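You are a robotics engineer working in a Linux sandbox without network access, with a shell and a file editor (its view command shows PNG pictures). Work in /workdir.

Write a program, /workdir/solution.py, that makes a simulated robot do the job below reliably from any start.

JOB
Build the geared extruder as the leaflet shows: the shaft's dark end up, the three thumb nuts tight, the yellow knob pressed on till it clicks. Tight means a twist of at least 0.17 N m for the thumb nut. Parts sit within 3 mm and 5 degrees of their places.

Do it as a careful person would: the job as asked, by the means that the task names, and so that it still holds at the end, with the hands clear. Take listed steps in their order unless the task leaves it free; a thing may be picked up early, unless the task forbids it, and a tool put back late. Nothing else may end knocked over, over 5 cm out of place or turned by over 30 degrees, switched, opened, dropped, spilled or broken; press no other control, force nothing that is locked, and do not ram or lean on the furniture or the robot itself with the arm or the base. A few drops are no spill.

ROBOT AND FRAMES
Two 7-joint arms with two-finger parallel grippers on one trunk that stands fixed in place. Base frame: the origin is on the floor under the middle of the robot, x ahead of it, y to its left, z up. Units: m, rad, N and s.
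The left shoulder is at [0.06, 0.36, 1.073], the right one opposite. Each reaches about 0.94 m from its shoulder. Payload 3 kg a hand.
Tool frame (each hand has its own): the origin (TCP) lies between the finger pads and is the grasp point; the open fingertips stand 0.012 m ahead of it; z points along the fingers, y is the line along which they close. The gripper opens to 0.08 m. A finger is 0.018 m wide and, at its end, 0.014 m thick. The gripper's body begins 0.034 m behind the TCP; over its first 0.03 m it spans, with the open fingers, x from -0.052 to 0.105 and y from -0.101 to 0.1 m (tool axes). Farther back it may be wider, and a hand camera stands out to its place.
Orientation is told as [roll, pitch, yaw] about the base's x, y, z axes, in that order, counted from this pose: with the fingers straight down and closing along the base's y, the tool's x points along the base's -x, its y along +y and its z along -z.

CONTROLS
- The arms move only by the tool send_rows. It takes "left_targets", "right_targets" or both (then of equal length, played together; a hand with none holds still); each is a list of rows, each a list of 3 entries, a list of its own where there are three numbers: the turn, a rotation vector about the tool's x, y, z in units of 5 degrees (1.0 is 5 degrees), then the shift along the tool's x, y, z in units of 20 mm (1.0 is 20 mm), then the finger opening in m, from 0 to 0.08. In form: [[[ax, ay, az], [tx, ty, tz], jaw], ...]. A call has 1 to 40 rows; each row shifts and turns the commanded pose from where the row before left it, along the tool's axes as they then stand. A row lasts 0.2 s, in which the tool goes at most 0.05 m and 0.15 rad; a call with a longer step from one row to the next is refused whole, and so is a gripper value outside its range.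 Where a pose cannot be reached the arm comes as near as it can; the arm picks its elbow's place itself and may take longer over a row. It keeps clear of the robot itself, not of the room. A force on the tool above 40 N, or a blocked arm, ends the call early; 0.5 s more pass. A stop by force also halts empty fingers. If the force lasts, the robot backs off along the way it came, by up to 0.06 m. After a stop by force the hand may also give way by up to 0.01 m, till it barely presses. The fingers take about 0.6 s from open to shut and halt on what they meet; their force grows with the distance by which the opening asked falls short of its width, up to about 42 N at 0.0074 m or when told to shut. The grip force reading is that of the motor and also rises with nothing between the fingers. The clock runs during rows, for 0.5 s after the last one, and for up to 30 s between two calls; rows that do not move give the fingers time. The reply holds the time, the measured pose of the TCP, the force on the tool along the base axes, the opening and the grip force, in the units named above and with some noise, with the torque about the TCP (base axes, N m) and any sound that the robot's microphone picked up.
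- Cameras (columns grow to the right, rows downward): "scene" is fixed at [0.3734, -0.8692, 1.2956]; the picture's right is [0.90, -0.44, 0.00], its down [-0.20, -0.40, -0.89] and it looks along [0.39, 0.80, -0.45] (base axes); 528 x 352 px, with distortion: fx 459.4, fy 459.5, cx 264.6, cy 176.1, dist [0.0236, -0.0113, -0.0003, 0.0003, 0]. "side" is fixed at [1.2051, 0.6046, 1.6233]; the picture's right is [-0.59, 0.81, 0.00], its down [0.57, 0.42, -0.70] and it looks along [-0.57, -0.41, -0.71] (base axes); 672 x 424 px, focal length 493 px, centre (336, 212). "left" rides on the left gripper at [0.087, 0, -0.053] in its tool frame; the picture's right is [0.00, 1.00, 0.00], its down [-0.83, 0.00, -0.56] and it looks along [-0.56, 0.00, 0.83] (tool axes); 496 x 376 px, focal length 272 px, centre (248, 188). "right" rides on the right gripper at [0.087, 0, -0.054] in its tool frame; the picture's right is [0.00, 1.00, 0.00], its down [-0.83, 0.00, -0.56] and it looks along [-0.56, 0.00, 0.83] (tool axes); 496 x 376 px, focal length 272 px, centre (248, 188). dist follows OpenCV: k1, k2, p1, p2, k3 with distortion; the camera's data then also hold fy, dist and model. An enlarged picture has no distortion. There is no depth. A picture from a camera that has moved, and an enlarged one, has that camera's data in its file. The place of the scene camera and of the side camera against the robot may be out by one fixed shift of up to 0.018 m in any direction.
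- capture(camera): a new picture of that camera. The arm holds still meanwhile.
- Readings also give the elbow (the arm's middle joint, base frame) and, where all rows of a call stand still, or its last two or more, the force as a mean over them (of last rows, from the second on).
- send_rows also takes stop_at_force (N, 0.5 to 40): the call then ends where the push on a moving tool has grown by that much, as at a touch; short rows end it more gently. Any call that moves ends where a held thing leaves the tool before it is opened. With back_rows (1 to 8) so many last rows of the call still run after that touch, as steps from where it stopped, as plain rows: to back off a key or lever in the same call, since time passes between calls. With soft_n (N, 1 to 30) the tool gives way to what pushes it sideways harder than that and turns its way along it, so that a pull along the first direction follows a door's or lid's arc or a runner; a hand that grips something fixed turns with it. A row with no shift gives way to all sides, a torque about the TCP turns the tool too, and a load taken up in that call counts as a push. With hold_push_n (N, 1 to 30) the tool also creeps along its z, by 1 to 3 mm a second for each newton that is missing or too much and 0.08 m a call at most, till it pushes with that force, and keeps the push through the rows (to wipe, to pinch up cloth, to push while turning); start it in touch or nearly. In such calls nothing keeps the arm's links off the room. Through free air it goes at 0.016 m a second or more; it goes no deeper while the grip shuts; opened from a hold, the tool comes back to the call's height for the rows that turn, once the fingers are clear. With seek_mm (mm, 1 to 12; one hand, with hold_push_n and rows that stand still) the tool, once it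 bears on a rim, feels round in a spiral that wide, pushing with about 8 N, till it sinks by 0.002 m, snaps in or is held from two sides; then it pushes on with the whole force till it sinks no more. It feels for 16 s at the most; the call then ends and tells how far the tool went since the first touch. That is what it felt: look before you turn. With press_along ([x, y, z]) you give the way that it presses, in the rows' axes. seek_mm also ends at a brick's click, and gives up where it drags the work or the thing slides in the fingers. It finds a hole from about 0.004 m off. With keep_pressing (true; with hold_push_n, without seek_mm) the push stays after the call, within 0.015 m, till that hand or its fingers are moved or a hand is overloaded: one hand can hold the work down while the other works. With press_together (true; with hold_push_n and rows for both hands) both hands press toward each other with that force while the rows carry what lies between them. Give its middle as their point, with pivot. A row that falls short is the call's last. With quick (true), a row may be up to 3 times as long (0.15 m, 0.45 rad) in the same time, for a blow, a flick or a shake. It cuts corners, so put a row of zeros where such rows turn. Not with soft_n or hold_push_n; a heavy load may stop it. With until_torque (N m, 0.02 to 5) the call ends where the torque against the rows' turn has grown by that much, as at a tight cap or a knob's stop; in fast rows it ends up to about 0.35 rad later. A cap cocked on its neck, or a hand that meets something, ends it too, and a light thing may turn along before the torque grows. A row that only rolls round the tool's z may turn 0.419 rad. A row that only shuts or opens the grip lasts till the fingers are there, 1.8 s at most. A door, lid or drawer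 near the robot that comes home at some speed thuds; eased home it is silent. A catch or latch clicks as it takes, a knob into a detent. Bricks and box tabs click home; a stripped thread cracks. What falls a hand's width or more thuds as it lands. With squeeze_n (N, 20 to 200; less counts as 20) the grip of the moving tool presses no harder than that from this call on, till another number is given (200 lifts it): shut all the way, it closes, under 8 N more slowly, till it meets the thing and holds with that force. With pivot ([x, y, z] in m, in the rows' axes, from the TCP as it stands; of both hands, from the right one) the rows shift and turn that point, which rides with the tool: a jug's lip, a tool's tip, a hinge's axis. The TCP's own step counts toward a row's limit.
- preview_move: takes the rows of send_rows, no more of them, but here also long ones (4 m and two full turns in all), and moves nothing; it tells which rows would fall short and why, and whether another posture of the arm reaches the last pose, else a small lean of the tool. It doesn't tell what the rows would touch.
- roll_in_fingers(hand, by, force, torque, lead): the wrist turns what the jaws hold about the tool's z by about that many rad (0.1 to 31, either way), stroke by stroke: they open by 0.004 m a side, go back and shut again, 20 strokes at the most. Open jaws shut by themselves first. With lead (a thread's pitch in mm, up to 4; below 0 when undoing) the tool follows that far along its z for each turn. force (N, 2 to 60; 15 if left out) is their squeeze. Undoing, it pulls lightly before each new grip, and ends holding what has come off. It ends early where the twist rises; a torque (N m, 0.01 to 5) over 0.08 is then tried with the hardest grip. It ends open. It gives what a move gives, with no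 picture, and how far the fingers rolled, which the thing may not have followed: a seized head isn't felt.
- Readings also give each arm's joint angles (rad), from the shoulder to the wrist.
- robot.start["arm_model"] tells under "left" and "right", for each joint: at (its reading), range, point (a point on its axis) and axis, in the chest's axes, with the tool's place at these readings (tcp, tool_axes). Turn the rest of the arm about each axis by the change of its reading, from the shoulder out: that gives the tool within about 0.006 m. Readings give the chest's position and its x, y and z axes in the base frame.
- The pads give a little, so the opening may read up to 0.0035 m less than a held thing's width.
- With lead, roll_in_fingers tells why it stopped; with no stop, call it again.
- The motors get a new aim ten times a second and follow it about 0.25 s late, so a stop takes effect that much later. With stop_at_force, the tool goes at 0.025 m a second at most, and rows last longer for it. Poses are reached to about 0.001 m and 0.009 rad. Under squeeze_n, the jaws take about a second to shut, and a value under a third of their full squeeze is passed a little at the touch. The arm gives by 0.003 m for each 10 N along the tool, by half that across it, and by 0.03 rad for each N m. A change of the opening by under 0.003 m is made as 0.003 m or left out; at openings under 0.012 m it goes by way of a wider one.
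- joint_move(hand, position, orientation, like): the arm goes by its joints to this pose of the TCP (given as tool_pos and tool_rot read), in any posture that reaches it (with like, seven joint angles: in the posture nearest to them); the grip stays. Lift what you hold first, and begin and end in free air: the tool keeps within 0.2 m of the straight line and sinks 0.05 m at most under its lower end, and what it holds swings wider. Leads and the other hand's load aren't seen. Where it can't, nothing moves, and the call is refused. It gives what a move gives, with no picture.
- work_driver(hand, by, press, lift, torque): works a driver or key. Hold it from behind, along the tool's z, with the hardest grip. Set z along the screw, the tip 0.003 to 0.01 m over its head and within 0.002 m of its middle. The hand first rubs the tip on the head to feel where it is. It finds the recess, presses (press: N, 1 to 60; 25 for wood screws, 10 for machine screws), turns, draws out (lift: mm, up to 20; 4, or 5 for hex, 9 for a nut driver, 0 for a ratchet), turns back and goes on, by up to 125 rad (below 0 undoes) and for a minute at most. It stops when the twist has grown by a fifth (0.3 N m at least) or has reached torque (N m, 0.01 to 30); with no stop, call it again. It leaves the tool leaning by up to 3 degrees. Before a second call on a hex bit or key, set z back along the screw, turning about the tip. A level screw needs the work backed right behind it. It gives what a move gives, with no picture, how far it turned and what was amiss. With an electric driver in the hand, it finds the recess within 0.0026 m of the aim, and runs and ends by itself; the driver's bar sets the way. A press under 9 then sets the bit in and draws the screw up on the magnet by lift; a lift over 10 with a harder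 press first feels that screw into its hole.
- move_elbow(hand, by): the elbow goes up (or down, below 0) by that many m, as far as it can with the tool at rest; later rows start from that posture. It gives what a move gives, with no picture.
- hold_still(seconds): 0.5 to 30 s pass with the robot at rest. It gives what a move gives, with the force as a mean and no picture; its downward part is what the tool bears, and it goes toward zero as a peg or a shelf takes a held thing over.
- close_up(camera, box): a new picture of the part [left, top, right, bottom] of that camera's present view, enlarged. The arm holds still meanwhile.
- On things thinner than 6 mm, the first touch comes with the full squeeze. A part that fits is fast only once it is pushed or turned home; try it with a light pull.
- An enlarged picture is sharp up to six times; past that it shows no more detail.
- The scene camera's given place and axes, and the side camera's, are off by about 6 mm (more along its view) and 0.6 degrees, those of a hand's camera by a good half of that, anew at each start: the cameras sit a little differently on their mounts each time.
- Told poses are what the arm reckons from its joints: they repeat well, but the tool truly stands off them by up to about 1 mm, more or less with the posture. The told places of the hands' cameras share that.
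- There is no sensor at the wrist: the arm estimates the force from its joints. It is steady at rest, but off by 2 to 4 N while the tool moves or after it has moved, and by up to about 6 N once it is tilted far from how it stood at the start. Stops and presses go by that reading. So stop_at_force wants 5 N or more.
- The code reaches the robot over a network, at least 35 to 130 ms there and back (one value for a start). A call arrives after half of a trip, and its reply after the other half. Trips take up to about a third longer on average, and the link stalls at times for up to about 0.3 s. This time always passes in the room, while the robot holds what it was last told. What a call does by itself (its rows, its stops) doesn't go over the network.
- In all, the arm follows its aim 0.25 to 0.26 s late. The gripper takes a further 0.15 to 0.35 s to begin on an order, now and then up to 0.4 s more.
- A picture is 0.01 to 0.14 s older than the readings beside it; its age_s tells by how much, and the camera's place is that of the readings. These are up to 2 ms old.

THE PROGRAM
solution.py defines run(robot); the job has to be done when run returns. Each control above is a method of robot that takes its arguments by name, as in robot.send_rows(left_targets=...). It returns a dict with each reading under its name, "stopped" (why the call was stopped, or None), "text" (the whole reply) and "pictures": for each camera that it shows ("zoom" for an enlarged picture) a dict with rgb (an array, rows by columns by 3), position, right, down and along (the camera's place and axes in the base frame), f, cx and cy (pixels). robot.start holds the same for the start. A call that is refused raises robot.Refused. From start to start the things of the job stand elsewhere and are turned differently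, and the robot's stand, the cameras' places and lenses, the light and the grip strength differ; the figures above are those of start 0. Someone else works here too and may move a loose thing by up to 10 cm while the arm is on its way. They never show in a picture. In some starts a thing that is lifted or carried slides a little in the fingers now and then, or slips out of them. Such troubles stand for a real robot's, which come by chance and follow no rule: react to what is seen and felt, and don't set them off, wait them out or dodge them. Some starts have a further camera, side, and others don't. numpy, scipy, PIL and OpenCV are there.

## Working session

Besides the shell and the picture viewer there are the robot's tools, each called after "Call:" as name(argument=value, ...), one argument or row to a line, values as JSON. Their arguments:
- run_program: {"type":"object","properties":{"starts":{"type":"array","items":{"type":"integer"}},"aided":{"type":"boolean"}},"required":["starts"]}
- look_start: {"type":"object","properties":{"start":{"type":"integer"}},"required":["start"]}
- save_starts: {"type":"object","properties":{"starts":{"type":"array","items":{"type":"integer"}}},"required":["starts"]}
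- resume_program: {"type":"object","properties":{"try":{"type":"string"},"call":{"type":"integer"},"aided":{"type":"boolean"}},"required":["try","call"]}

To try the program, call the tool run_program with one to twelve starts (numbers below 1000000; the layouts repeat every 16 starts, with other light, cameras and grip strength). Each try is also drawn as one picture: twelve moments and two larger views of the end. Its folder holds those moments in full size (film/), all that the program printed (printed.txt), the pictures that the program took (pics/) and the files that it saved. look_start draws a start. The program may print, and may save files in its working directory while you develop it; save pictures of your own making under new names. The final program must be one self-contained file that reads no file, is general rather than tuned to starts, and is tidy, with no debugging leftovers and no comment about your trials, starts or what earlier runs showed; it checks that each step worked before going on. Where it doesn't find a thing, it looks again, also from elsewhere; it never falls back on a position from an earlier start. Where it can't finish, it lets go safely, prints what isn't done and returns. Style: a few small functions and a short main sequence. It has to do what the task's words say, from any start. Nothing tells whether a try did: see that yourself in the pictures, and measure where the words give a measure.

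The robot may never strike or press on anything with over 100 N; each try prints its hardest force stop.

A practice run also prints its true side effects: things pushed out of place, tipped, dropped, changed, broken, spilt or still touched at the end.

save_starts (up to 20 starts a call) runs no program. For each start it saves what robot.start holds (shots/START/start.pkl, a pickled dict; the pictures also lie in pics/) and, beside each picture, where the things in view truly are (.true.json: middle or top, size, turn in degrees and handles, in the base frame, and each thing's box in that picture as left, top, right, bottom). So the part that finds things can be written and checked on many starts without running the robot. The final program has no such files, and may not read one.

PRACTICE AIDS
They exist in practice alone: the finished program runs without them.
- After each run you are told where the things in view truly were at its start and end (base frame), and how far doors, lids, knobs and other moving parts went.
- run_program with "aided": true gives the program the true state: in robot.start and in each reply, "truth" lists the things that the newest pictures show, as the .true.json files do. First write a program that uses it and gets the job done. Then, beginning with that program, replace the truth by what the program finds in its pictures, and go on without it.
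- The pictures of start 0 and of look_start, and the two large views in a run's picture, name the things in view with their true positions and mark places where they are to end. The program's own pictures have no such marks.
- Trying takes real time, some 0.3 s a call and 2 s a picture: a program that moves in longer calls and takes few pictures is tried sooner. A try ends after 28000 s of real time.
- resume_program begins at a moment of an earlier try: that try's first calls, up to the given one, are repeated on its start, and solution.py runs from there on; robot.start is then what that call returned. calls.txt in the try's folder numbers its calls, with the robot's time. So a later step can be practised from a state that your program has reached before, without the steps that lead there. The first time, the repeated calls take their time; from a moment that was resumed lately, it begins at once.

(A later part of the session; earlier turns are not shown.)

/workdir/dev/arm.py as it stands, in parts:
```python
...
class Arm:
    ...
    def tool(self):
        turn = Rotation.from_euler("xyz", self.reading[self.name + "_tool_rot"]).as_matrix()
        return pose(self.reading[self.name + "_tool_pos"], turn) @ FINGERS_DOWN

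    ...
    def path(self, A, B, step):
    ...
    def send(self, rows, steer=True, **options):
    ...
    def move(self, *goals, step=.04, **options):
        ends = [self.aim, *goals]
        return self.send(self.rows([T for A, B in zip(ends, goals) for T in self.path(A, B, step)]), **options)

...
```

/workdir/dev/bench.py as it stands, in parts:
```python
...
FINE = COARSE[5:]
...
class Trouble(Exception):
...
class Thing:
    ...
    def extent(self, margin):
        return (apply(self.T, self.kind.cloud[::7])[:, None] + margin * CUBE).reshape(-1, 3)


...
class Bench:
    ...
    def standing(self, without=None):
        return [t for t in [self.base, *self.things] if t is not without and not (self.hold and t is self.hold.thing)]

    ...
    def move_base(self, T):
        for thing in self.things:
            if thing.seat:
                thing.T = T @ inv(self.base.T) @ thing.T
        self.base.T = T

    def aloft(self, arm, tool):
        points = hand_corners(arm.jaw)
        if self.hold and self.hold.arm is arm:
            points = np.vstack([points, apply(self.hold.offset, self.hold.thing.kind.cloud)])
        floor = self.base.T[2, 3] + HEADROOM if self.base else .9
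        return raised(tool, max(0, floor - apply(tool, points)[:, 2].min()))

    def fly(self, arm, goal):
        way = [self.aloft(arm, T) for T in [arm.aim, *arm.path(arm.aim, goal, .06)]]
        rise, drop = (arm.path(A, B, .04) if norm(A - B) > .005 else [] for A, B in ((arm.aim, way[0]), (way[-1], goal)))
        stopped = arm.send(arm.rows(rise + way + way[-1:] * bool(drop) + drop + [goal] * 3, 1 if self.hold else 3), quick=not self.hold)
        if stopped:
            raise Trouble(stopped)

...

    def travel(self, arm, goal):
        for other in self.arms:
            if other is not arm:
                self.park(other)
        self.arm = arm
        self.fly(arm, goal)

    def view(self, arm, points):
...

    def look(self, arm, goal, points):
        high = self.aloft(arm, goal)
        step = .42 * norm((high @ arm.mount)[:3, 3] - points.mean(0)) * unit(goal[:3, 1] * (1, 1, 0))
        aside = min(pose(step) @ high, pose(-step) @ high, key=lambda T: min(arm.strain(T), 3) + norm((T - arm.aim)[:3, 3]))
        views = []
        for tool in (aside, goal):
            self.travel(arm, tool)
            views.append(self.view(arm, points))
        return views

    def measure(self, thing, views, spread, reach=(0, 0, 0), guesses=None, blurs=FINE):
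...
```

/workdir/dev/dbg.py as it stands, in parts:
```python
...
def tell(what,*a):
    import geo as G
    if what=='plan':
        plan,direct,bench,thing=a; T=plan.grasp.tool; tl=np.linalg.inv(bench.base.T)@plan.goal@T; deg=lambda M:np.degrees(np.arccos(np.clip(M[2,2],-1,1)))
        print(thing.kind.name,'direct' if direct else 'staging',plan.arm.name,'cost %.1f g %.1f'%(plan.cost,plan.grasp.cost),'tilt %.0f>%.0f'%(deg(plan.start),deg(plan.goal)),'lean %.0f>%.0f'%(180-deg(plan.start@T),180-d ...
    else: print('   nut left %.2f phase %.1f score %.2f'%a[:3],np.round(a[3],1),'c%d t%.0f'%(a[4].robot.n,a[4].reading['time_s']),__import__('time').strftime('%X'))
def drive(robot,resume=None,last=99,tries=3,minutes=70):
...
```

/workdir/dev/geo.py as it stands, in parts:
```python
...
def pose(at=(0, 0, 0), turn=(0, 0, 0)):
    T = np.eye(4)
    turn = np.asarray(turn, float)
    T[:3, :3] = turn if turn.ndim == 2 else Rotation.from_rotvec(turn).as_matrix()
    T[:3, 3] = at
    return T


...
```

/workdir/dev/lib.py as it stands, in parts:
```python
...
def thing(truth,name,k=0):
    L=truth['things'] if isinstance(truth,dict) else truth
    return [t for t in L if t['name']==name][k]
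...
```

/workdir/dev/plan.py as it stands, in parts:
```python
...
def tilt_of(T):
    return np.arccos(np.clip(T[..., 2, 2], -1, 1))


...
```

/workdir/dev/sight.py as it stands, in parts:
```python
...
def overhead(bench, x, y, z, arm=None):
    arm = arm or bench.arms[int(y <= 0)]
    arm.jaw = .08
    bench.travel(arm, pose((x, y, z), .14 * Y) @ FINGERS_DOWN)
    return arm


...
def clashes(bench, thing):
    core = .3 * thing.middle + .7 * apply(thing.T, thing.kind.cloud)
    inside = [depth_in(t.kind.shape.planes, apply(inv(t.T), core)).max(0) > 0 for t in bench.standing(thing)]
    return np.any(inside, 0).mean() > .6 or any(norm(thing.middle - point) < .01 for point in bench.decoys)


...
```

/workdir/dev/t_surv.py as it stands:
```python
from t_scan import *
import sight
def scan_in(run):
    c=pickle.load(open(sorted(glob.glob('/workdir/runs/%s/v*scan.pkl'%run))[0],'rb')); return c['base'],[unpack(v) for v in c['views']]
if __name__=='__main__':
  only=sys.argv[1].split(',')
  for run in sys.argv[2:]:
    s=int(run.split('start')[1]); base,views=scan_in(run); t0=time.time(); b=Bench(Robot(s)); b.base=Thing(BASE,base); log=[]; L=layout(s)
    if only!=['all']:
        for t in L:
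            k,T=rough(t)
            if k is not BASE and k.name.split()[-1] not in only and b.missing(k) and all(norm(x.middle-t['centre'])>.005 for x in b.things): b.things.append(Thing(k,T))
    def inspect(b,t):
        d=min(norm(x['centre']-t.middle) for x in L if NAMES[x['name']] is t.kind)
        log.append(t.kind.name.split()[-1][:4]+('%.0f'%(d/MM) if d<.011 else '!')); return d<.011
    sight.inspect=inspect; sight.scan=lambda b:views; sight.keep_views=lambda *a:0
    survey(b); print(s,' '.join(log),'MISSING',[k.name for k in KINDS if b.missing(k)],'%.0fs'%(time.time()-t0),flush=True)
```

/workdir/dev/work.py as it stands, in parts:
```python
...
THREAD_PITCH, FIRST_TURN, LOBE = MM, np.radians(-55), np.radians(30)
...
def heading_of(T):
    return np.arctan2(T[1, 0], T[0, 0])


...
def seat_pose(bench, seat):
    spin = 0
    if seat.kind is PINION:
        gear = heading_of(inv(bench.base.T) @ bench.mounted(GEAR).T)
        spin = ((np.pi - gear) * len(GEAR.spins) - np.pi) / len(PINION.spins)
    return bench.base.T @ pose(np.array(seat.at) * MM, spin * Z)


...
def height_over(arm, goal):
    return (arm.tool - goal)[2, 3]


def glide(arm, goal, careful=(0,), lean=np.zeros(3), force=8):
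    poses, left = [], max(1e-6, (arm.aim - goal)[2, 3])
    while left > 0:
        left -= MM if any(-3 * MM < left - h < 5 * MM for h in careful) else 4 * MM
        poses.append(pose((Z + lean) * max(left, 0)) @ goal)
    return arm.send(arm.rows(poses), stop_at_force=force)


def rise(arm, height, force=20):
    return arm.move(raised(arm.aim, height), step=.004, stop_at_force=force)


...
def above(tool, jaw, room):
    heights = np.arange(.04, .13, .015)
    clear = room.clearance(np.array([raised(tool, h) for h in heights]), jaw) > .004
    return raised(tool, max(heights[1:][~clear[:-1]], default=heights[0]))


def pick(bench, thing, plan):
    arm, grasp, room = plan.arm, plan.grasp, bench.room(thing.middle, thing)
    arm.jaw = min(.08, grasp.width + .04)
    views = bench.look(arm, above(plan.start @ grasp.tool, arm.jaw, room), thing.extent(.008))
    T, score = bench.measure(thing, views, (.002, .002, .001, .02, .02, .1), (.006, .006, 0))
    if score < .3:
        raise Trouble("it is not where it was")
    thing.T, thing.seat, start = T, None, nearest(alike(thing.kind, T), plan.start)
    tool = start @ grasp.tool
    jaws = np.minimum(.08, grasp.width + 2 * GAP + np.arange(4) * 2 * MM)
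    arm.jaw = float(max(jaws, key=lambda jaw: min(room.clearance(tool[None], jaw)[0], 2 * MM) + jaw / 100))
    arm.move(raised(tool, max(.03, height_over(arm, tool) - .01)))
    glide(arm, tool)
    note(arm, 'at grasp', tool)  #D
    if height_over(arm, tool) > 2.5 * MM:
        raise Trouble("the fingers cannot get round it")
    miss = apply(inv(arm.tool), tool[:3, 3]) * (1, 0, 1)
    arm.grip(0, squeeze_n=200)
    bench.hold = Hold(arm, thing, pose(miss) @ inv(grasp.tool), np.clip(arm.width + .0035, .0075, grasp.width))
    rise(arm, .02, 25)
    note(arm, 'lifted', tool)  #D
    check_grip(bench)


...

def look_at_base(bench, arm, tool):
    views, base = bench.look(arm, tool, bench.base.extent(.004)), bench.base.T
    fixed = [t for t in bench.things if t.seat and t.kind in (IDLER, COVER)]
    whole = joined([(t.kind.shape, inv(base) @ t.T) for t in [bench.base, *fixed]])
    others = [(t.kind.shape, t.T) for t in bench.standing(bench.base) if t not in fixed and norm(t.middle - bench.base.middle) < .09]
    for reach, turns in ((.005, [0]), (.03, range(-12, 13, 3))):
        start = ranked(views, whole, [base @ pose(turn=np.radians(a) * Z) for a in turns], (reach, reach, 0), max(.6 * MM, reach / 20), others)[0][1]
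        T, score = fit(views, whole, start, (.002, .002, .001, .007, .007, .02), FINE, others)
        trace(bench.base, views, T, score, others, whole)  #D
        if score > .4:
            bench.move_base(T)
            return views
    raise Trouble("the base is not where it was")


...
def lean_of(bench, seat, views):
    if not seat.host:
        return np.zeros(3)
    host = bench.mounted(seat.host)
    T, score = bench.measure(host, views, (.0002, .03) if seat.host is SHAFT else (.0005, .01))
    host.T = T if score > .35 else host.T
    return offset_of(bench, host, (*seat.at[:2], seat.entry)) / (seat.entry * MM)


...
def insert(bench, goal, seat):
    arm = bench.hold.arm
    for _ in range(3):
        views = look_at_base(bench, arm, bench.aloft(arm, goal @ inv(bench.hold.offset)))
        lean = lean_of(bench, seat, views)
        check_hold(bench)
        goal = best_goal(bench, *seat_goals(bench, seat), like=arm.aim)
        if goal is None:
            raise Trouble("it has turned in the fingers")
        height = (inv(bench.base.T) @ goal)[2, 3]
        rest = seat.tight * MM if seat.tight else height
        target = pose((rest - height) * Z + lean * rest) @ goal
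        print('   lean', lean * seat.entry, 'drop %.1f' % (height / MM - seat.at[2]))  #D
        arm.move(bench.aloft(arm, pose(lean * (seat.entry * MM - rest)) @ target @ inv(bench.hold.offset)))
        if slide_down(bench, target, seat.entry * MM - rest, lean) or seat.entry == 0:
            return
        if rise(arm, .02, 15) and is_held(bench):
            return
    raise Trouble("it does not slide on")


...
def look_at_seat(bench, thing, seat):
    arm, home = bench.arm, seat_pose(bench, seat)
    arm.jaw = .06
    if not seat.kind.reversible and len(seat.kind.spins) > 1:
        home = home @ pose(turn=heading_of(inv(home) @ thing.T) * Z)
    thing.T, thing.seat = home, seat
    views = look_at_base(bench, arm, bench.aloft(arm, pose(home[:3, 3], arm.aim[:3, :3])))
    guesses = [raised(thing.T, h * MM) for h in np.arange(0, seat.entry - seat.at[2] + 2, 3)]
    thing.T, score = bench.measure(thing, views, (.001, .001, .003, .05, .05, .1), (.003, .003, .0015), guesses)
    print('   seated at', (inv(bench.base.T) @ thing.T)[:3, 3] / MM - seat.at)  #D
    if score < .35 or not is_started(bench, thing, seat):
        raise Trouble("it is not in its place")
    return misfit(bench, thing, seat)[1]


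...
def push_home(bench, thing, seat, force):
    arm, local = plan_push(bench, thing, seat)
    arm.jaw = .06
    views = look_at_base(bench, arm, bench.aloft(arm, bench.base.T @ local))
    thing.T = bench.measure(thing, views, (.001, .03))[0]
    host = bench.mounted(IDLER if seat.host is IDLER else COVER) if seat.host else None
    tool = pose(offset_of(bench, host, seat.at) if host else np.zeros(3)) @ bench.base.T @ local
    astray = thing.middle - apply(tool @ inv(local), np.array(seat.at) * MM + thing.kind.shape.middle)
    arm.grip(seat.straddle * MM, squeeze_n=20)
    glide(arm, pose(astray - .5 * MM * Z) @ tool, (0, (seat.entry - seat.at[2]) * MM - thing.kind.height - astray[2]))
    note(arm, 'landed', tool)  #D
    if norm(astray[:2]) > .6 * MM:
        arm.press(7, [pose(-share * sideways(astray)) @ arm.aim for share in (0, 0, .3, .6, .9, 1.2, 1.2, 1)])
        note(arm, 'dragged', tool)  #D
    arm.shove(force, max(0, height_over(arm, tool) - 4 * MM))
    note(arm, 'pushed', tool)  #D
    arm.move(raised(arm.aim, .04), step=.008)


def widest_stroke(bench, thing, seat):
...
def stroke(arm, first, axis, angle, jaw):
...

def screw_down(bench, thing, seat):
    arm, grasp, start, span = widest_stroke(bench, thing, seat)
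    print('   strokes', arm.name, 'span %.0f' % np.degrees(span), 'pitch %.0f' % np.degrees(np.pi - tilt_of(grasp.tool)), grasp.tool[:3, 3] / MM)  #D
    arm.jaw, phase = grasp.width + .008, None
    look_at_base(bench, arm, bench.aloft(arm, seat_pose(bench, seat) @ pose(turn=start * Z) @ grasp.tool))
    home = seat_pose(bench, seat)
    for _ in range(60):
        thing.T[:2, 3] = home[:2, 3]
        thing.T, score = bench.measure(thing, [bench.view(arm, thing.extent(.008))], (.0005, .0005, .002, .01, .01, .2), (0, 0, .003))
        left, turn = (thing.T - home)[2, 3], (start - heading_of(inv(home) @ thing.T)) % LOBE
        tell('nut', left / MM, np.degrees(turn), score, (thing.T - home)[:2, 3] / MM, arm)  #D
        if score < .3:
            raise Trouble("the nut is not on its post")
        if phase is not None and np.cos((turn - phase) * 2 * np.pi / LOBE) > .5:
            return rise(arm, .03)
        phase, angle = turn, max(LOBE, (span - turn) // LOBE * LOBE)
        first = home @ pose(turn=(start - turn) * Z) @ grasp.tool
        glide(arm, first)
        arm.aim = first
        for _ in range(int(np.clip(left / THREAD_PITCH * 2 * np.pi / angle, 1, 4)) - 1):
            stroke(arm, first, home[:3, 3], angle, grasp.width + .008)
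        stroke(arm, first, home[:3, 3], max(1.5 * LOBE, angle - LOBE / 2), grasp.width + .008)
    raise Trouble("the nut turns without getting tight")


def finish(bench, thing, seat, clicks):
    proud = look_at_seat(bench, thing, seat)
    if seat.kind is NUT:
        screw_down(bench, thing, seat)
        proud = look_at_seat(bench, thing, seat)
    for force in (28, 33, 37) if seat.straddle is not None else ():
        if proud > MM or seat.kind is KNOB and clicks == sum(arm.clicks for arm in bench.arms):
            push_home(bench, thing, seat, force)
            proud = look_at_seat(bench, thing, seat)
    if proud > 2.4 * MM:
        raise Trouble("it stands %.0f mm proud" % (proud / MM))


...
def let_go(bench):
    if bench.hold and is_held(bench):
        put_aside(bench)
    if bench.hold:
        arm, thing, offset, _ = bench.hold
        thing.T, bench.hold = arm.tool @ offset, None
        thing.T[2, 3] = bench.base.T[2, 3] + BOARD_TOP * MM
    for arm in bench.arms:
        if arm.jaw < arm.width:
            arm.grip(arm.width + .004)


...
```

```bash
cd /workdir/dev; python3 - <<'E'
def sub(f,a,b):
    s=open(f).read(); assert a in s,(f,a); open(f,'w').write(s.replace(a,b))
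sub('bench.py','''    def fly(self, arm, goal):''','''    def fly(self, arm, goal, jaw=None):''')
sub('bench.py','''        stopped = arm.send(arm.rows(rise + way + way[-1:] * bool(drop) + drop + [goal] * 3, 1 if self.hold else 3), quick=not self.hold)
''','''        pace = 1 if self.hold else 3
        rows = arm.rows(rise + way[:1], pace)
        arm.jaw = jaw or arm.jaw
        stopped = arm.send(rows + arm.rows(way[1:] + way[-1:] * bool(drop) + drop + [goal] * 3, pace), quick=pace > 1)
''')
sub('bench.py','def travel(self, arm, goal):','def travel(self, arm, goal, jaw=None):')
sub('bench.py','self.fly(arm, goal)\n','self.fly(arm, goal, jaw)\n')
sub('bench.py','def look(self, arm, goal, points):','def look(self, arm, goal, points, jaw=None):')
sub('bench.py','''            self.travel(arm, tool)
            views.append''','''            self.travel(arm, tool, jaw)
            views.append''')
sub('sight.py','''    arm.jaw = .08
    bench.travel(arm, pose((x, y, z), .14 * Y) @ FINGERS_DOWN)''','''    bench.travel(arm, pose((x, y, z), .14 * Y) @ FINGERS_DOWN, .08)''')
sub('sight.py','for t in bench.standing(thing)]\n    return np.any(inside, 0).mean()','for t in bench.standing(thing) if t.kind not in (BASE, COVER)]\n    return np.any([np.zeros(len(core)), *inside], 0).mean()')
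W='work.py'
sub(W,'''    arm.jaw = min(.08, grasp.width + .04)
    views = bench.look(arm, above(plan.start @ grasp.tool, arm.jaw, room), thing.extent(.008))''','''    wide = min(.08, grasp.width + .04)
    views = bench.look(arm, above(plan.start @ grasp.tool, wide, room), thing.extent(.008), wide)''')
sub(W,'''def look_at_base(bench, arm, tool):
    views, base = bench.look(arm, tool, bench.base.extent(.004)), bench.base.T
''','''def track_base(bench, views):
    base, spread = bench.base.T, (.002, .002, .001, .007, .007, .02) if len(views) > 1 else (.002, .002, .0002, .003, .003, .02)
''')
sub(W,'fit(views, whole, start, (.002, .002, .001, .007, .007, .02), FINE, others)','fit(views, whole, start, spread, FINE, others)')
sub(W,'''            bench.move_base(T)
            return views
    raise Trouble("the base is not where it was")
''','''            return bench.move_base(T)
    raise Trouble("the base is not where it was")


def look_at_base(bench, arm, tool, jaw=None):
    views = bench.look(arm, bench.aloft(arm, tool), bench.base.extent(.004), jaw)
    track_base(bench, views)
    return views
''')
sub(W,'look_at_base(bench, arm, bench.aloft(arm, goal @ inv(bench.hold.offset)))','look_at_base(bench, arm, goal @ inv(bench.hold.offset))')
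sub(W,'        arm.move(bench.aloft(arm, pose(lean * (seat.entry * MM - rest)) @ target @ inv(bench.hold.offset)))\n','        bench.travel(arm, bench.aloft(arm, target @ inv(bench.hold.offset)))\n')
sub(W,'''    arm.jaw = .06
    if not seat''','''    if not seat''')
sub(W,'look_at_base(bench, arm, bench.aloft(arm, pose(home[:3, 3], arm.aim[:3, :3])))','look_at_base(bench, arm, pose(home[:3, 3], arm.aim[:3, :3]), .07)')
sub(W,'''    arm.jaw = .06
    views = look_at_base(bench, arm, bench.aloft(arm, bench.base.T @ local))''','''    views = look_at_base(bench, arm, bench.base.T @ local, .07)''')
sub(W,'max(0, height_over(arm, tool) - 4 * MM))','height_over(arm, tool) / 2)')
sub(W,'if arm.jaw < arm.width:','if arm.jaw < arm.width - .002:')
s=open(W).read(); a=s.index('def screw_down'); b=s.index('def finish')
s=s[:a]+'''def screw_down(bench, thing, seat):
    arm, grasp, start, span = widest_stroke(bench, thing, seat)
    print('   strokes', arm.name, 'span %.0f' % np.degrees(span), 'pitch %.0f' % np.degrees(np.pi - tilt_of(grasp.tool)), grasp.tool[:3, 3] / MM)  #D
    jaw, phases = grasp.width + .008, []
    look_at_base(bench, arm, seat_pose(bench, seat) @ pose(turn=start * Z) @ grasp.tool, jaw)
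    for _ in range(40):
        home = seat_pose(bench, seat)
        thing.T[:2, 3] = home[:2, 3]
        thing.T, score = bench.measure(thing, [bench.view(arm, thing.extent(.008))], (.0004, .0004, .002, .01, .01, .2), (0, 0, .003))
        proud, turn = (thing.T - home)[2, 3], (start - heading_of(inv(home) @ thing.T)) % LOBE
        tell('nut', proud / MM, np.degrees(turn), score, (thing.T - home)[:2, 3] / MM, arm)  #D
        if score < .3:
            raise Trouble("the nut is not on its post")
        phases.append(turn * 2 * np.pi / LOBE)
        if len(phases) > 2 and np.cos(np.diff(phases[-3:])).min() > .3:
            return rise(arm, .03)
        first, angle = home @ pose(turn=(start - turn) * Z) @ grasp.tool, max(LOBE, (span - turn) // LOBE * LOBE)
        glide(arm, first)
        arm.aim = first
        for _ in range(int(np.clip(proud / THREAD_PITCH * 2 * np.pi / angle, 1, 4)) - 1):
            stroke(arm, first, home[:3, 3], angle, jaw)
        stroke(arm, first, home[:3, 3], max(1.5 * LOBE, angle - LOBE / 2), jaw)
        track_base(bench, [bench.view(arm, bench.base.extent(.004))])
    raise Trouble("the nut turns without getting tight")


'''+s[b:]
open(W,'w').write(s)
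sub('t_surv.py','sight.inspect=inspect;','sight.inspect=inspect; sight.on_assembly=lambda *a:();')
E
cat > ../solution.py <<'E'
import sys; sys.path.insert(0,'/workdir/dev')
from dbg import drive
def run(robot): drive(robot, last=11, minutes=50)
E
(timeout 570 python3 t_surv.py all 031_start54 031_start63 031_start48 031_start53 &  timeout 570 python3 t_surv.py all 031_start59 031_start61 031_start51 031_start49; wait)
```

```text
59 cove1 gear1 brid1 knob1 bear1 bear3 bear1 nut1 nut1 nut1 pini1 roll3 slee1 shaf2 spac0 MISSING [] 96s
54 cove1 gear1 brid3 knob1 bear1 bear1 bear1 nut0 nut1 nut0 pini1 roll1 slee1 shaf4 spac! spac! spac! spac1 MISSING [] 100s
63 cove1 gear0 brid1 knob1 bear1 bear1 bear1 nut1 nut1 nut1 pini2 roll1 slee1 shaf6 spac7 MISSING [] 74s
61 cove1 gear0 brid0 knob1 bear1 bear1 bear1 nut0 nut0 nut0 pini1 roll0 slee0 shaf0 spac1 MISSING [] 91s
51 cove1 gear1 brid3 knob2 bear1 bear1 bear1 nut1 nut1 nut1 pini1 roll2 slee1 shaf1 spac1 MISSING [] 84s
48 cove0 gear1 brid2 knob4 bear1 bear1 bear1 nut1 nut1 nut1 pini0 roll2 slee1 shaf6 spac0 MISSING [] 99s
49 cove0 gear1 brid1 knob1 bear0 bear0 bear1 nut1 nut1 nut1 pini1 roll1 slee! slee1 shaf1 spac0 MISSING [] 81s
53 cove1 gear2 brid1 knob1 bear0 bear0 bear1 nut1 nut0 nut4 pini1 roll0 slee! slee0 shaf1 spac1 MISSING [] 92s
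```

```bash
cd /workdir; sed -i 's/last=11, minutes=50/last=11, minutes=60/' solution.py; cd dev; python3 -m pyflakes work.py 2>/dev/null | grep -v "may be undefined\|unable to detect"
```

```text
(no output)
```

Call:
run_program(
  starts=[64,67,74],
)

```text
start 64: the program ran to its end; ended at 989 s after 586 calls; force stops 1, the hardest at 42 N; side effects: none; picture: runs/033_start64/film.png
truly, at the start (base frame, m): sealed bearing middle [0.745, 0.125, 0.758], turned -90.0 degrees; sealed bearing middle [0.745, 0.185, 0.758], turned -90.0 degrees; sealed bearing middle [0.745, 0.245, 0.758], turned -90.0 degrees; drive shaft middle [0.745, 0.305, 0.78], turned -90.0 degrees; large gear middle [0.815, 0.242, 0.76], turned -76.0 degrees; pinion middle [0.707, 0.194, 0.758], turned 47.0 degrees; brass drive roller middle [0.804, 0.343, 0.754], turned 28.0 degrees; nylon sleeve middle [0.855, 0.295, 0.759], turned -90.0 degrees; idler bridge middle [0.811, 0.099, 0.767], turned 77.0 degrees; long spacer middle [0.728, -0.172, 0.767], turned -161.0 degrees; bearing cover middle [0.835, -0.224, 0.763], turned -90.0 degrees; thumb nut middle [0.679, -0.359, 0.747], turned -39.0 degrees; thumb nut middle [0.815, -0.346, 0.756], turned 158.0 degrees; thumb nut middle [0.934, -0.41, 0.747], turned -14.0 degrees; feed knob middle [0.681, -0.118, 0.751], turned 52.0 degrees; extruder base middle [0.795, 0.004, 0.8], turned -90.0 degrees
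truly, at the end (base frame, m): sealed bearing middle [0.795, -0.014, 0.796], turned -113.0 degrees; sealed bearing middle [0.795, -0.033, 0.821], turned -105.0 degrees; sealed bearing middle [0.795, 0.048, 0.848], turned 73.0 degrees; drive shaft middle [0.795, -0.014, 0.823], turned -60.0 degrees; large gear middle [0.795, -0.013, 0.807], turned 177.0 degrees; pinion middle [0.795, 0.021, 0.808], turned 140.0 degrees; brass drive roller middle [0.795, -0.013, 0.821], turned 107.0 degrees; nylon sleeve middle [0.795, -0.013, 0.83], turned 24.0 degrees; idler bridge middle [0.795, -0.031, 0.816], turned -90.0 degrees; long spacer middle [0.795, 0.048, 0.816], turned 165.0 degrees; bearing cover middle [0.795, 0.004, 0.839], turned -90.0 degrees; thumb nut middle [0.679, -0.359, 0.747], turned -39.0 degrees; thumb nut middle [0.815, -0.346, 0.756], turned 158.0 degrees; thumb nut middle [0.934, -0.41, 0.747], turned -14.0 degrees; feed knob middle [0.681, -0.118, 0.751], turned 51.0 degrees

start 67: the program ran to its end; ended at 822 s after 458 calls; force stops 1, the hardest at 41 N; side effects: none; picture: runs/033_start67/film.png
truly, at the start (base frame, m): sealed bearing middle [0.745, 0.225, 0.758], turned -90.0 degrees; sealed bearing middle [0.745, 0.285, 0.758], turned -90.0 degrees; sealed bearing middle [0.745, 0.345, 0.758], turned -90.0 degrees; drive shaft middle [0.745, 0.405, 0.78], turned -90.0 degrees; large gear middle [0.841, 0.268, 0.757], turned -105.0 degrees; pinion middle [0.81, 0.207, 0.758], turned -94.0 degrees; brass drive roller middle [0.693, 0.402, 0.754], turned 39.0 degrees; nylon sleeve middle [0.855, 0.395, 0.759], turned -90.0 degrees; idler bridge middle [0.687, -0.023, 0.756], turned -53.0 degrees; long spacer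 middle [0.704, 0.08, 0.767], turned -12.0 degrees; bearing cover middle [0.835, -0.124, 0.763], turned -90.0 degrees; thumb nut middle [0.676, -0.302, 0.747], turned 175.0 degrees; thumb nut middle [0.743, -0.292, 0.747], turned 70.0 degrees; thumb nut middle [0.862, -0.247, 0.756], turned -176.0 degrees; feed knob middle [0.709, -0.121, 0.757], turned -71.0 degrees
truly, at the end (base frame, m): sealed bearing middle [0.794, 0.085, 0.795], turned -82.0 degrees; sealed bearing middle [0.793, 0.066, 0.82], turned -150.0 degrees; sealed bearing middle [0.794, 0.085, 0.841], turned -83.0 degrees; drive shaft middle [0.794, 0.085, 0.823], turned -168.0 degrees; large gear middle [0.794, 0.085, 0.807], turned -100.0 degrees; pinion middle [0.793, 0.12, 0.808], turned -90.0 degrees; brass drive roller middle [0.794, 0.085, 0.82], turned -44.0 degrees; nylon sleeve middle [0.794, 0.085, 0.83], turned -105.0 degrees; idler bridge middle [0.793, 0.068, 0.816], turned -90.0 degrees; long spacer middle [0.794, 0.147, 0.816], turned -142.0 degrees; bearing cover middle [0.793, 0.104, 0.839], turned -89.0 degrees; thumb nut middle [0.676, -0.302, 0.747], turned 175.0 degrees; thumb nut middle [0.743, -0.292, 0.747], turned 70.0 degrees; thumb nut middle [0.861, -0.247, 0.756], turned -176.0 degrees; feed knob middle [0.708, -0.121, 0.757], turned -71.0 degrees

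start 74: the program ran to its end; ended at 1152 s after 667 calls; force stops 0; side effects: none; picture: runs/033_start74/film.png
truly, at the start (base frame, m): sealed bearing middle [0.745, 0.075, 0.758], turned -90.0 degrees; sealed bearing middle [0.745, 0.135, 0.758], turned -90.0 degrees; sealed bearing middle [0.745, 0.195, 0.758], turned -90.0 degrees; drive shaft middle [0.745, 0.255, 0.78], turned -90.0 degrees; large gear middle [0.695, -0.046, 0.757], turned 84.0 degrees; pinion middle [0.8, 0.142, 0.758], turned 72.0 degrees; brass drive roller middle [0.706, 0.258, 0.754], turned -112.0 degrees; nylon sleeve middle [0.855, 0.245, 0.759], turned -90.0 degrees; idler bridge middle [0.692, -0.164, 0.767], turned -8.0 degrees; long spacer middle [0.774, -0.243, 0.767], turned 71.0 degrees; bearing cover middle [0.835, -0.274, 0.763], turned -90.0 degrees; thumb nut middle [0.793, -0.437, 0.747], turned -127.0 degrees; thumb nut middle [0.866, -0.413, 0.749], turned -102.0 degrees; thumb nut middle [0.725, -0.356, 0.756], turned 118.0 degrees; feed knob middle [0.77, -0.302, 0.757], turned -93.0 degrees
truly, at the end (base frame, m): sealed bearing middle [0.796, -0.065, 0.796], turned -9.0 degrees; sealed bearing middle [0.745, 0.135, 0.758], turned -90.0 degrees; sealed bearing middle [0.745, 0.195, 0.758], turned -90.0 degrees; drive shaft middle [0.796, -0.065, 0.823], turned 22.0 degrees; large gear middle [0.796, -0.065, 0.807], turned 64.0 degrees; pinion middle [0.796, -0.03, 0.808], turned -156.0 degrees; brass drive roller middle [0.796, -0.065, 0.821], turned 68.0 degrees; nylon sleeve middle [0.796, -0.065, 0.83], turned -154.0 degrees; idler bridge middle [0.692, -0.164, 0.767], turned -8.0 degrees; long spacer middle [0.785, -0.219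, 0.755], turned 38.0 degrees; bearing cover middle [0.835, -0.274, 0.763], turned -90.0 degrees; thumb nut middle [0.793, -0.437, 0.747], turned -127.0 degrees; thumb nut middle [0.866, -0.414, 0.749], turned -102.0 degrees; thumb nut middle [0.725, -0.356, 0.756], turned 118.0 degrees; feed knob middle [0.77, -0.302, 0.757], turned -93.0 degrees
```

```bash
cd /workdir/dev; cat > lg <<'E'
#!/bin/bash
# compact log view: lg RUN [from-pattern]
sed -n "/${2:-checkpoint 0 }/,\$p" /workdir/runs/$1/log.txt | grep -v "_base score 0.[6-9]\|^wall\|at grasp\|stopped: stopped in row.*: force\]\|stops so far\|lifted\|costs" | sed 's/ turned \[[^]]*\] at \[[^]]*\]//; s/  */ /g; s/\[ /[/g; s/ cpu [0-9]*//; s/ t[0-9]* *$//' | cut -c1-150
E
./lg 033_start67
```

```text
== checkpoint 0 call 144 t 272
bearing direct left cost 4.3 g 2.6 tilt 0>0 lean 0>0 w22 tcp [0. 0. 16.] z -1.8 closing 90 call 144
 f028_bearing score 0.46 moved [-0.01 -0.01 0.08] tilt 0.2
 f030_bearing score 0.72 moved [0.26 0.29 -0.44] tilt 0.7
 in hand [0.29 0.26 0.44] [-0.21 -0.52 0.07]
 lean [0. 0. 0.] drop 4.2
 slid [-0.5 1. 1.5] [-0. -0.1 0.1] F [1.5, -0.3, 1.7] w 0.0206 g23 c159
 feel [0.1 -0.1 0. ] [-0. -0.1 -0. ] F [-1.5, 1.0, 8.1] w 0.0206 g23 c160
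 feel [0.8 0. -0.2] [-0. -0.1 -0. ] F [-1.0, -0.6, 5.0] w 0.0206 g23 c161
 feel [0. 0.4 -0.3] [-0.1 -0.3 -0. ] F [1.9, -0.3, 5.2] w 0.0206 g24 c162
 feel [0.7 -0.2 -0.2] [-0.1 0.3 0. ] F [0.0, 1.5, 5.6] w 0.0206 g23 c163
 feel [0.8 -0.5 -0.3] [0.2 -0.2 0.1] F [2.1, -1.4, 5.7] w 0.0206 g23 c164
 feel [0.2 0.6 -0.4] [-0.1 0.1 -0.1] F [5.3, -3.7, 6.1] w 0.0206 g24 c165
 feel [-1.4 0.9 -0.5] [0.1 0. 0.1] F [7.9, 0.7, 5.4] w 0.0206 g23 c166
 f032_bearing score 0.71 moved [-0.06 0.52 5.05] tilt 0.7
 seated at [-0.52 -0.05 5.05]
 push left cost 0.6 pitch 0 roll 0.1 stretch 0.698
 f034_bearing score 0.74 moved [-0.03 0.14 0.2 ] tilt 0.6
 landed [0.3 0.8 4.9] [-0.1 -0.1 0.1] F [0.7, -0.4, 0.9] w 0.0 g1 c178
 dragged [0.5 0.7 4.6] [-0. -0.1 0.1] F [-0.3, 1.5, 7.1] w 0.0 g2 c179
 pushed [1. 0.4 -0.2] [-0. -0.3 0.1] F [-0.9, 1.7, 4.7] w 0.0 g1 c180
 f036_bearing score 0.79 moved [0.43 -0.19 0.48] tilt 1.3
 seated at [0.18 0.43 0.48]
== checkpoint 1 call 185 t 343
shaft direct left cost 0.9 g 0.7 tilt 0>0 lean 4>4 w8 tcp [-0.9 0. 50. ] z -6.0 closing 172 call 185
 f037_shaft score 0.74 moved [-0.88 0.62 0.18] tilt 0.1
 f039_shaft score 0.74 moved [-0.34 0.17 -0.48] tilt 1.0
 in hand [0.4 0.12 0.45] [0.04 -1.07 -0. ]
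 lean [0. 0. 0.] drop -0.0
 slid [0.4 -0. 0.1] [0. 0.1 -0.2] F [-0.1, -0.6, 0.6] w 0.0078 g23 c200
 f041_shaft score 0.65 moved [0.03 0.07 0.26] tilt 0.2
 seated at [-0.07 0.03 0.26]
== checkpoint 2 call 206 t 379
large gear direct left cost 2.6 g 1.7 tilt 0>0 lean 4>4 w20 tcp [-0.9 0. 23.7] z 4.0 closing 172 call 206
 f042_gear score 0.50 moved [-0.55 0.59 -0.33] tilt 0.0
 f044_shaft score 0.62 moved [0.02 -0.03 -0.05] tilt 0.3
 f045_gear score 0.36 moved [-0.53 0.21 -0.35] tilt 0.2
 in hand [0.58 0.13 0.31] [0.15 -0.08 0.28]
 lean [0.38 0.02 0. ] drop 3.0
 slid [0. 0.7 -0.5] [-0.2 -0. -0. ] F [-0.5, -1.5, 0.7] w 0.019 g23 c221
 f047_gear score 0.65 moved [0.08 0.22 0.1 ] tilt 0.2
 seated at [-0.22 0.08 0.1 ]
== checkpoint 3 call 227 t 414
pinion direct left cost 1.6 g 1.2 tilt 0>0 lean 4>4 w14 tcp [-0.9 0. 24. ] z 1.0 closing 90 call 227
 f048_pinion score 0.58 moved [-1.19 0.91 0.45] tilt 0.1
 f050_pinion score 0.63 moved [0.17 0.25 -0.37] tilt 1.2
 in hand [0.28 0.16 0.36] [0.09 -1.23 0.39]
 lean [0. 0. 0.] drop -0.0
 slid [0.4 -0.1 0.4] [0.1 -0. 0.2] F [-0.1, 0.8, 2.8] w 0.013 g23 c242
 f052_pinion score 0.64 moved [0.05 -0.16 0.18] tilt 0.6
 seated at [0.16 0.05 0.18]
== checkpoint 4 call 248 t 450
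brass roller direct left cost 1.8 g 1.2 tilt 0>0 lean 4>4 w14 tcp [0.9 0. 17. ] z 17.0 closing 7 call 248
 f053_roller score 0.43 moved [-0.27 1.11 0.06] tilt 0.8
 f055_shaft score 0.62 moved [-0. 0.02 0.01] tilt 0.0
 f056_roller score 0.52 moved [-0.02 -0.05 0.01] tilt 1.2
 in hand [-0.02 0.04 -0.01] [0.63 -1.08 0.06]
 lean [0.23 0. 0. ] drop 0.0
 slid [0.4 -0.7 0.8] [0.1 -0.2 0. ] F [-0.4, -1.1, 3.7] w 0.0132 g23 c263
 f058_roller score 0.65 moved [-0.25 -0.82 0.19] tilt 1.1
 seated at [0.82 -0.25 0.19]
== checkpoint 5 call 269 t 485
nylon sleeve direct left cost 2.6 g 1.1 tilt 0>0 lean 8>8 w14 tcp [-1.7 0. 13.2] z 31.0 closing 165 call 269
 f059_sleeve score 0.45 moved [-0.82 0.82 -0.53] tilt 1.1
 f061_shaft score 0.65 moved [0.02 -0.01 -0.08] tilt 1.7
 f062_sleeve score 0.40 moved [0.09 -0.02 0.12] tilt 0.2
 in hand [-0.1 0.01 -0.11] [0.44 -0.1 -0.09]
 lean [-0.78 -1.65 0. ] drop 3.0
 slid [0.5 -0.2 -0.6] [-0.2 -0.1 0.1] F [-0.1, -0.6, 1.5] w 0.0132 g23 c284
 f064_sleeve score 0.57 moved [-0.3 -0.82 0.21] tilt 1.9
 seated at [0.82 -0.3 0.21]
== checkpoint 6 call 290 t 520
long spacer direct left cost 0.9 g 0.7 tilt 0>0 lean 0>0 w14 tcp [0. 0. 31.] z 0.0 closing 60 call 290
 f065_spacer score 0.50 moved [-0.78 0.78 -0.66] tilt 0.3
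 f067_spacer score 0.66 moved [0.22 -0.23 0.2 ] tilt 1.0
 in hand [-0.09 0.31 -0.2 ] [-0.12 -0.96 -0.16]
 lean [0. 0. 0.] drop 0.0
 slid [0.5 -0.1 0.2] [0. -0. -0.2] F [0.6, 0.0, 0.2] w 0.013 g23 c305
 f069_spacer score 0.72 moved [0.32 0.04 0.75] tilt 0.1
 seated at [-0.05 0.32 0.75]
== checkpoint 7 call 311 t 556
idler bridge direct right cost 4.6 g 0.8 tilt 48>0 lean 15>36 w70 tcp [4.8 -0. 33.9] z -0.0 closing -90 call 311
 f070_bridge score 0.61 moved [0.23 0.6 -0.68] tilt 48.4
 f072_bridge score 0.61 moved [0.03 -0.2 0.54] tilt 0.9
 in hand [-0.15 -0.03 -0.56] [-0.35 -0.77 -0.19]
 lean [0. 0. 0.] drop 0.0
 slid [0. 0.5 0.7] [-0. 0.1 0.1] F [2.6, 1.1, 3.6] w 0.0694 g22 c327
 f074_bridge score 0.72 moved [-0.03 -0.02 0.08] tilt 0.3
 seated at [0.02 -0.03 0.08]
== checkpoint 8 call 333 t 594
bearing direct left cost 4.5 g 2.9 tilt 0>0 lean 4>4 w22 tcp [4.1 0. 15.8] z 26.1 closing 135 call 333
 f075_bearing score 0.70 moved [-1.17 0.47 0.47] tilt 0.2
 f077_bridge score 0.67 moved [0.08 -0.19 0.04] tilt 0.3
 f078_bearing score 0.69 moved [-0.09 0.37 -0.57] tilt 0.3
 in hand [0.36 0.2 0.54] [0.04 0.19 0.07]
 lean [-0.05 -0.18 0. ] drop 7.7
 slid [-0.1 -0.2 0.9] [-0.1 -0.3 -0.1] F [2.0, -0.7, 2.4] w 0.0204 g23 c349
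 feel [0.1 -0.2 0.8] [0. -0.2 -0.1] F [-0.5, 0.3, 8.6] w 0.0204 g23 c350
 feel [0.4 -0. 0.7] [-0.2 0.3 0. ] F [-1.5, -0.6, 6.5] w 0.0204 g23 c351
 feel [0.3 0.6 0.4] [0.2 -0.4 -0. ] F [3.1, -0.5, 5.2] w 0.0204 g22 c352
 f079_base score 0.54 moved [-0.15 0.08 0.3 ] tilt 0.3
 f080_bearing score 0.59 moved [0.23 -0.62 7.75] tilt 2.9
 seated at [0.59 0.21 7.75]
 push left cost 4.5 pitch -7 roll 0.1 stretch 0.688
 f082_bearing score 0.66 moved [0.02 0.08 0.23] tilt 3.0
 landed [-0. -0.2 8.4] [0. -0.1 -0.1] F [1.9, -0.4, 3.3] w 0.0088 g0 c364
 pushed [1. -0.5 5.4] [-0.2 -0.1 -0. ] F [0.2, 0.5, 3.9] w 0.009 g0 c365
 f084_bearing score 0.62 moved [-0.14 -0.3 4.79] tilt 6.2
 seated at [0.3 -0.13 4.79]
 push left cost 4.5 pitch -7 roll 0.1 stretch 0.687
 f085_base score 0.59 moved [0.21 0.17 -0.12] tilt 0.2
 f086_bearing score 0.61 moved [0.12 0.03 -0.25] tilt 6.9
 landed [0.4 -0.2 5.6] [-0.1 -0.1 0. ] F [-0.2, -0.3, 3.0] w 0.0087 g0 c376
 pushed [0.8 -0.3 0.7] [0.1 -0.5 0. ] F [-0.7, 0.5, 3.3] w 0.0087 g0 c377
 f088_bearing score 0.67 moved [0.03 -0.37 0.53] tilt 1.1
 seated at [0.37 0.03 0.53]
== checkpoint 9 call 382 t 683
cover direct right cost 5.4 g 3.7 tilt 0>0 lean 16>16 w18 tcp [19.1 -22.3 16.4] z 36.6 closing -139 call 382
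 f089_cover score 0.85 moved [-1.08 0.46 -0.1 ] tilt 0.1
 f091_cover score 0.83 moved [0.23 0.13 0.04] tilt 0.4
 in hand [-0.26 -0.05 0.03] [0.05 -0.08 0.46]
 lean [0. 0. 0.] drop -0.0
 slid [-0.6 -0.1 0.4] [0.1 -0. -0.1] F [-0.7, 1.3, 1.8] w 0.0169 g23 c398
 f093_cover score 0.86 moved [-0.08 0.04 0. ] tilt 0.1
 seated at [-0.04 -0.08 0. ]
== checkpoint 10 call 404 t 722
bearing direct left cost 4.6 g 2.6 tilt 0>0 lean 0>0 w22 tcp [0. 0. 16.] z 43.6 closing -158 call 404
 f094_bearing score 0.72 moved [-0.59 0.35 -0.15] tilt 0.2
 f096_shaft score 0.64 moved [0.01 0.02 -0.05] tilt 0.6
 f097_bearing score 0.74 moved [-0.05 0.13 -0.07] tilt 0.3
 in hand [-0. 0.14 0.07] [0.15 -0.17 0.1 ]
 lean [0.22 -0.5 0. ] drop 4.0
 slid [0.1 -0.1 0.9] [-0.1 -0. 0.2] F [1.1, 0.2, 3.5] w 0.0204 g23 c420
 feel [0.4 -0.1 0.7] [-0.2 -0.1 0.1] F [0.7, 0.2, 7.4] w 0.0204 g23 c421
 feel [0.5 -0.1 0.6] [0.5 -0.2 0. ] F [-0.3, -0.1, 6.0] w 0.0204 g23 c422
 feel [-0.2 0.8 0.2] [-0. 0.1 0.1] F [1.3, 0.2, 5.1] w 0.0204 g23 c423
 shoved [-0.9 -0.6 3. ] [0. -0. -0.] F [-0.4, 0.2, 4.6] w 0.0206 g24 c425
 f099_bearing score 0.63 moved [0.23 -0.45 5.12] tilt 2.2
 seated at [0.46 0.26 5.12]
 push left cost 2.4 pitch -2 roll 0.2 stretch 0.691
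 f100_base score 0.57 moved [-0.41 0.36 0.84] tilt 0.3
 f101_bearing score 0.61 moved [0.19 0.03 -0.51] tilt 2.5
 landed [0.6 0.1 5.6] [-0. -0. -0.] F [0.3, -1.0, 2.5] w 0.0108 g0 c437
 dragged [0.5 0.1 4.8] [-0. -0.2 -0. ] F [0.2, -1.3, 6.9] w 0.0109 g0 c438
 pushed [1.6 0.2 4.1] [-0.3 -0.7 -0. ] F [-0.2, -0.9, 1.9] w 0.0108 g0 c439
 f102_base score 0.48 moved [-0.07 -0.06 0.3 ] tilt 0.1
 f103_bearing score 0.63 moved [1.01 -0.43 3.55] tilt 2.0
 seated at [0.44 1. 3.55]
 push left cost 2.5 pitch -2 roll -0.0 stretch 0.692
 f104_base score 0.52 moved [0.35 -0.39 -0.61] tilt 0.2
 f105_bearing score 0.57 moved [0.01 -0.22 0.15] tilt 2.3
 landed [1.6 -0.6 4.6] [-0.1 -0.1 0.1] F [0.5, 0.7, 3.1] w 0.0108 g0 c450
 dragged [0.9 -1.1 4.2] [-0.1 -0.2 0.1] F [1.1, -0.1, 7.0] w 0.0111 g1 c451
 [call 452 stopped: stopped in row 15 (left hand): the force on the tool passed its limit at 41 N (the readings are from after the stop)]
 pushed [1.5 -0.9 0.4] [-0.2 -1. 0.2] F [1.5, -0.7, 3.9] w 0.0111 g2 c452
 f106_base score 0.43 moved [-0.23 0.44 0.76] tilt 0.2
 f107_bearing score 0.69 moved [0.38 -0.36 -0.51] tilt 1.4
 seated at [0.36 0.38 -0.51]
== checkpoint 11 call 457 t 818
ALL DONE
03:24:25 172.974680184
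```

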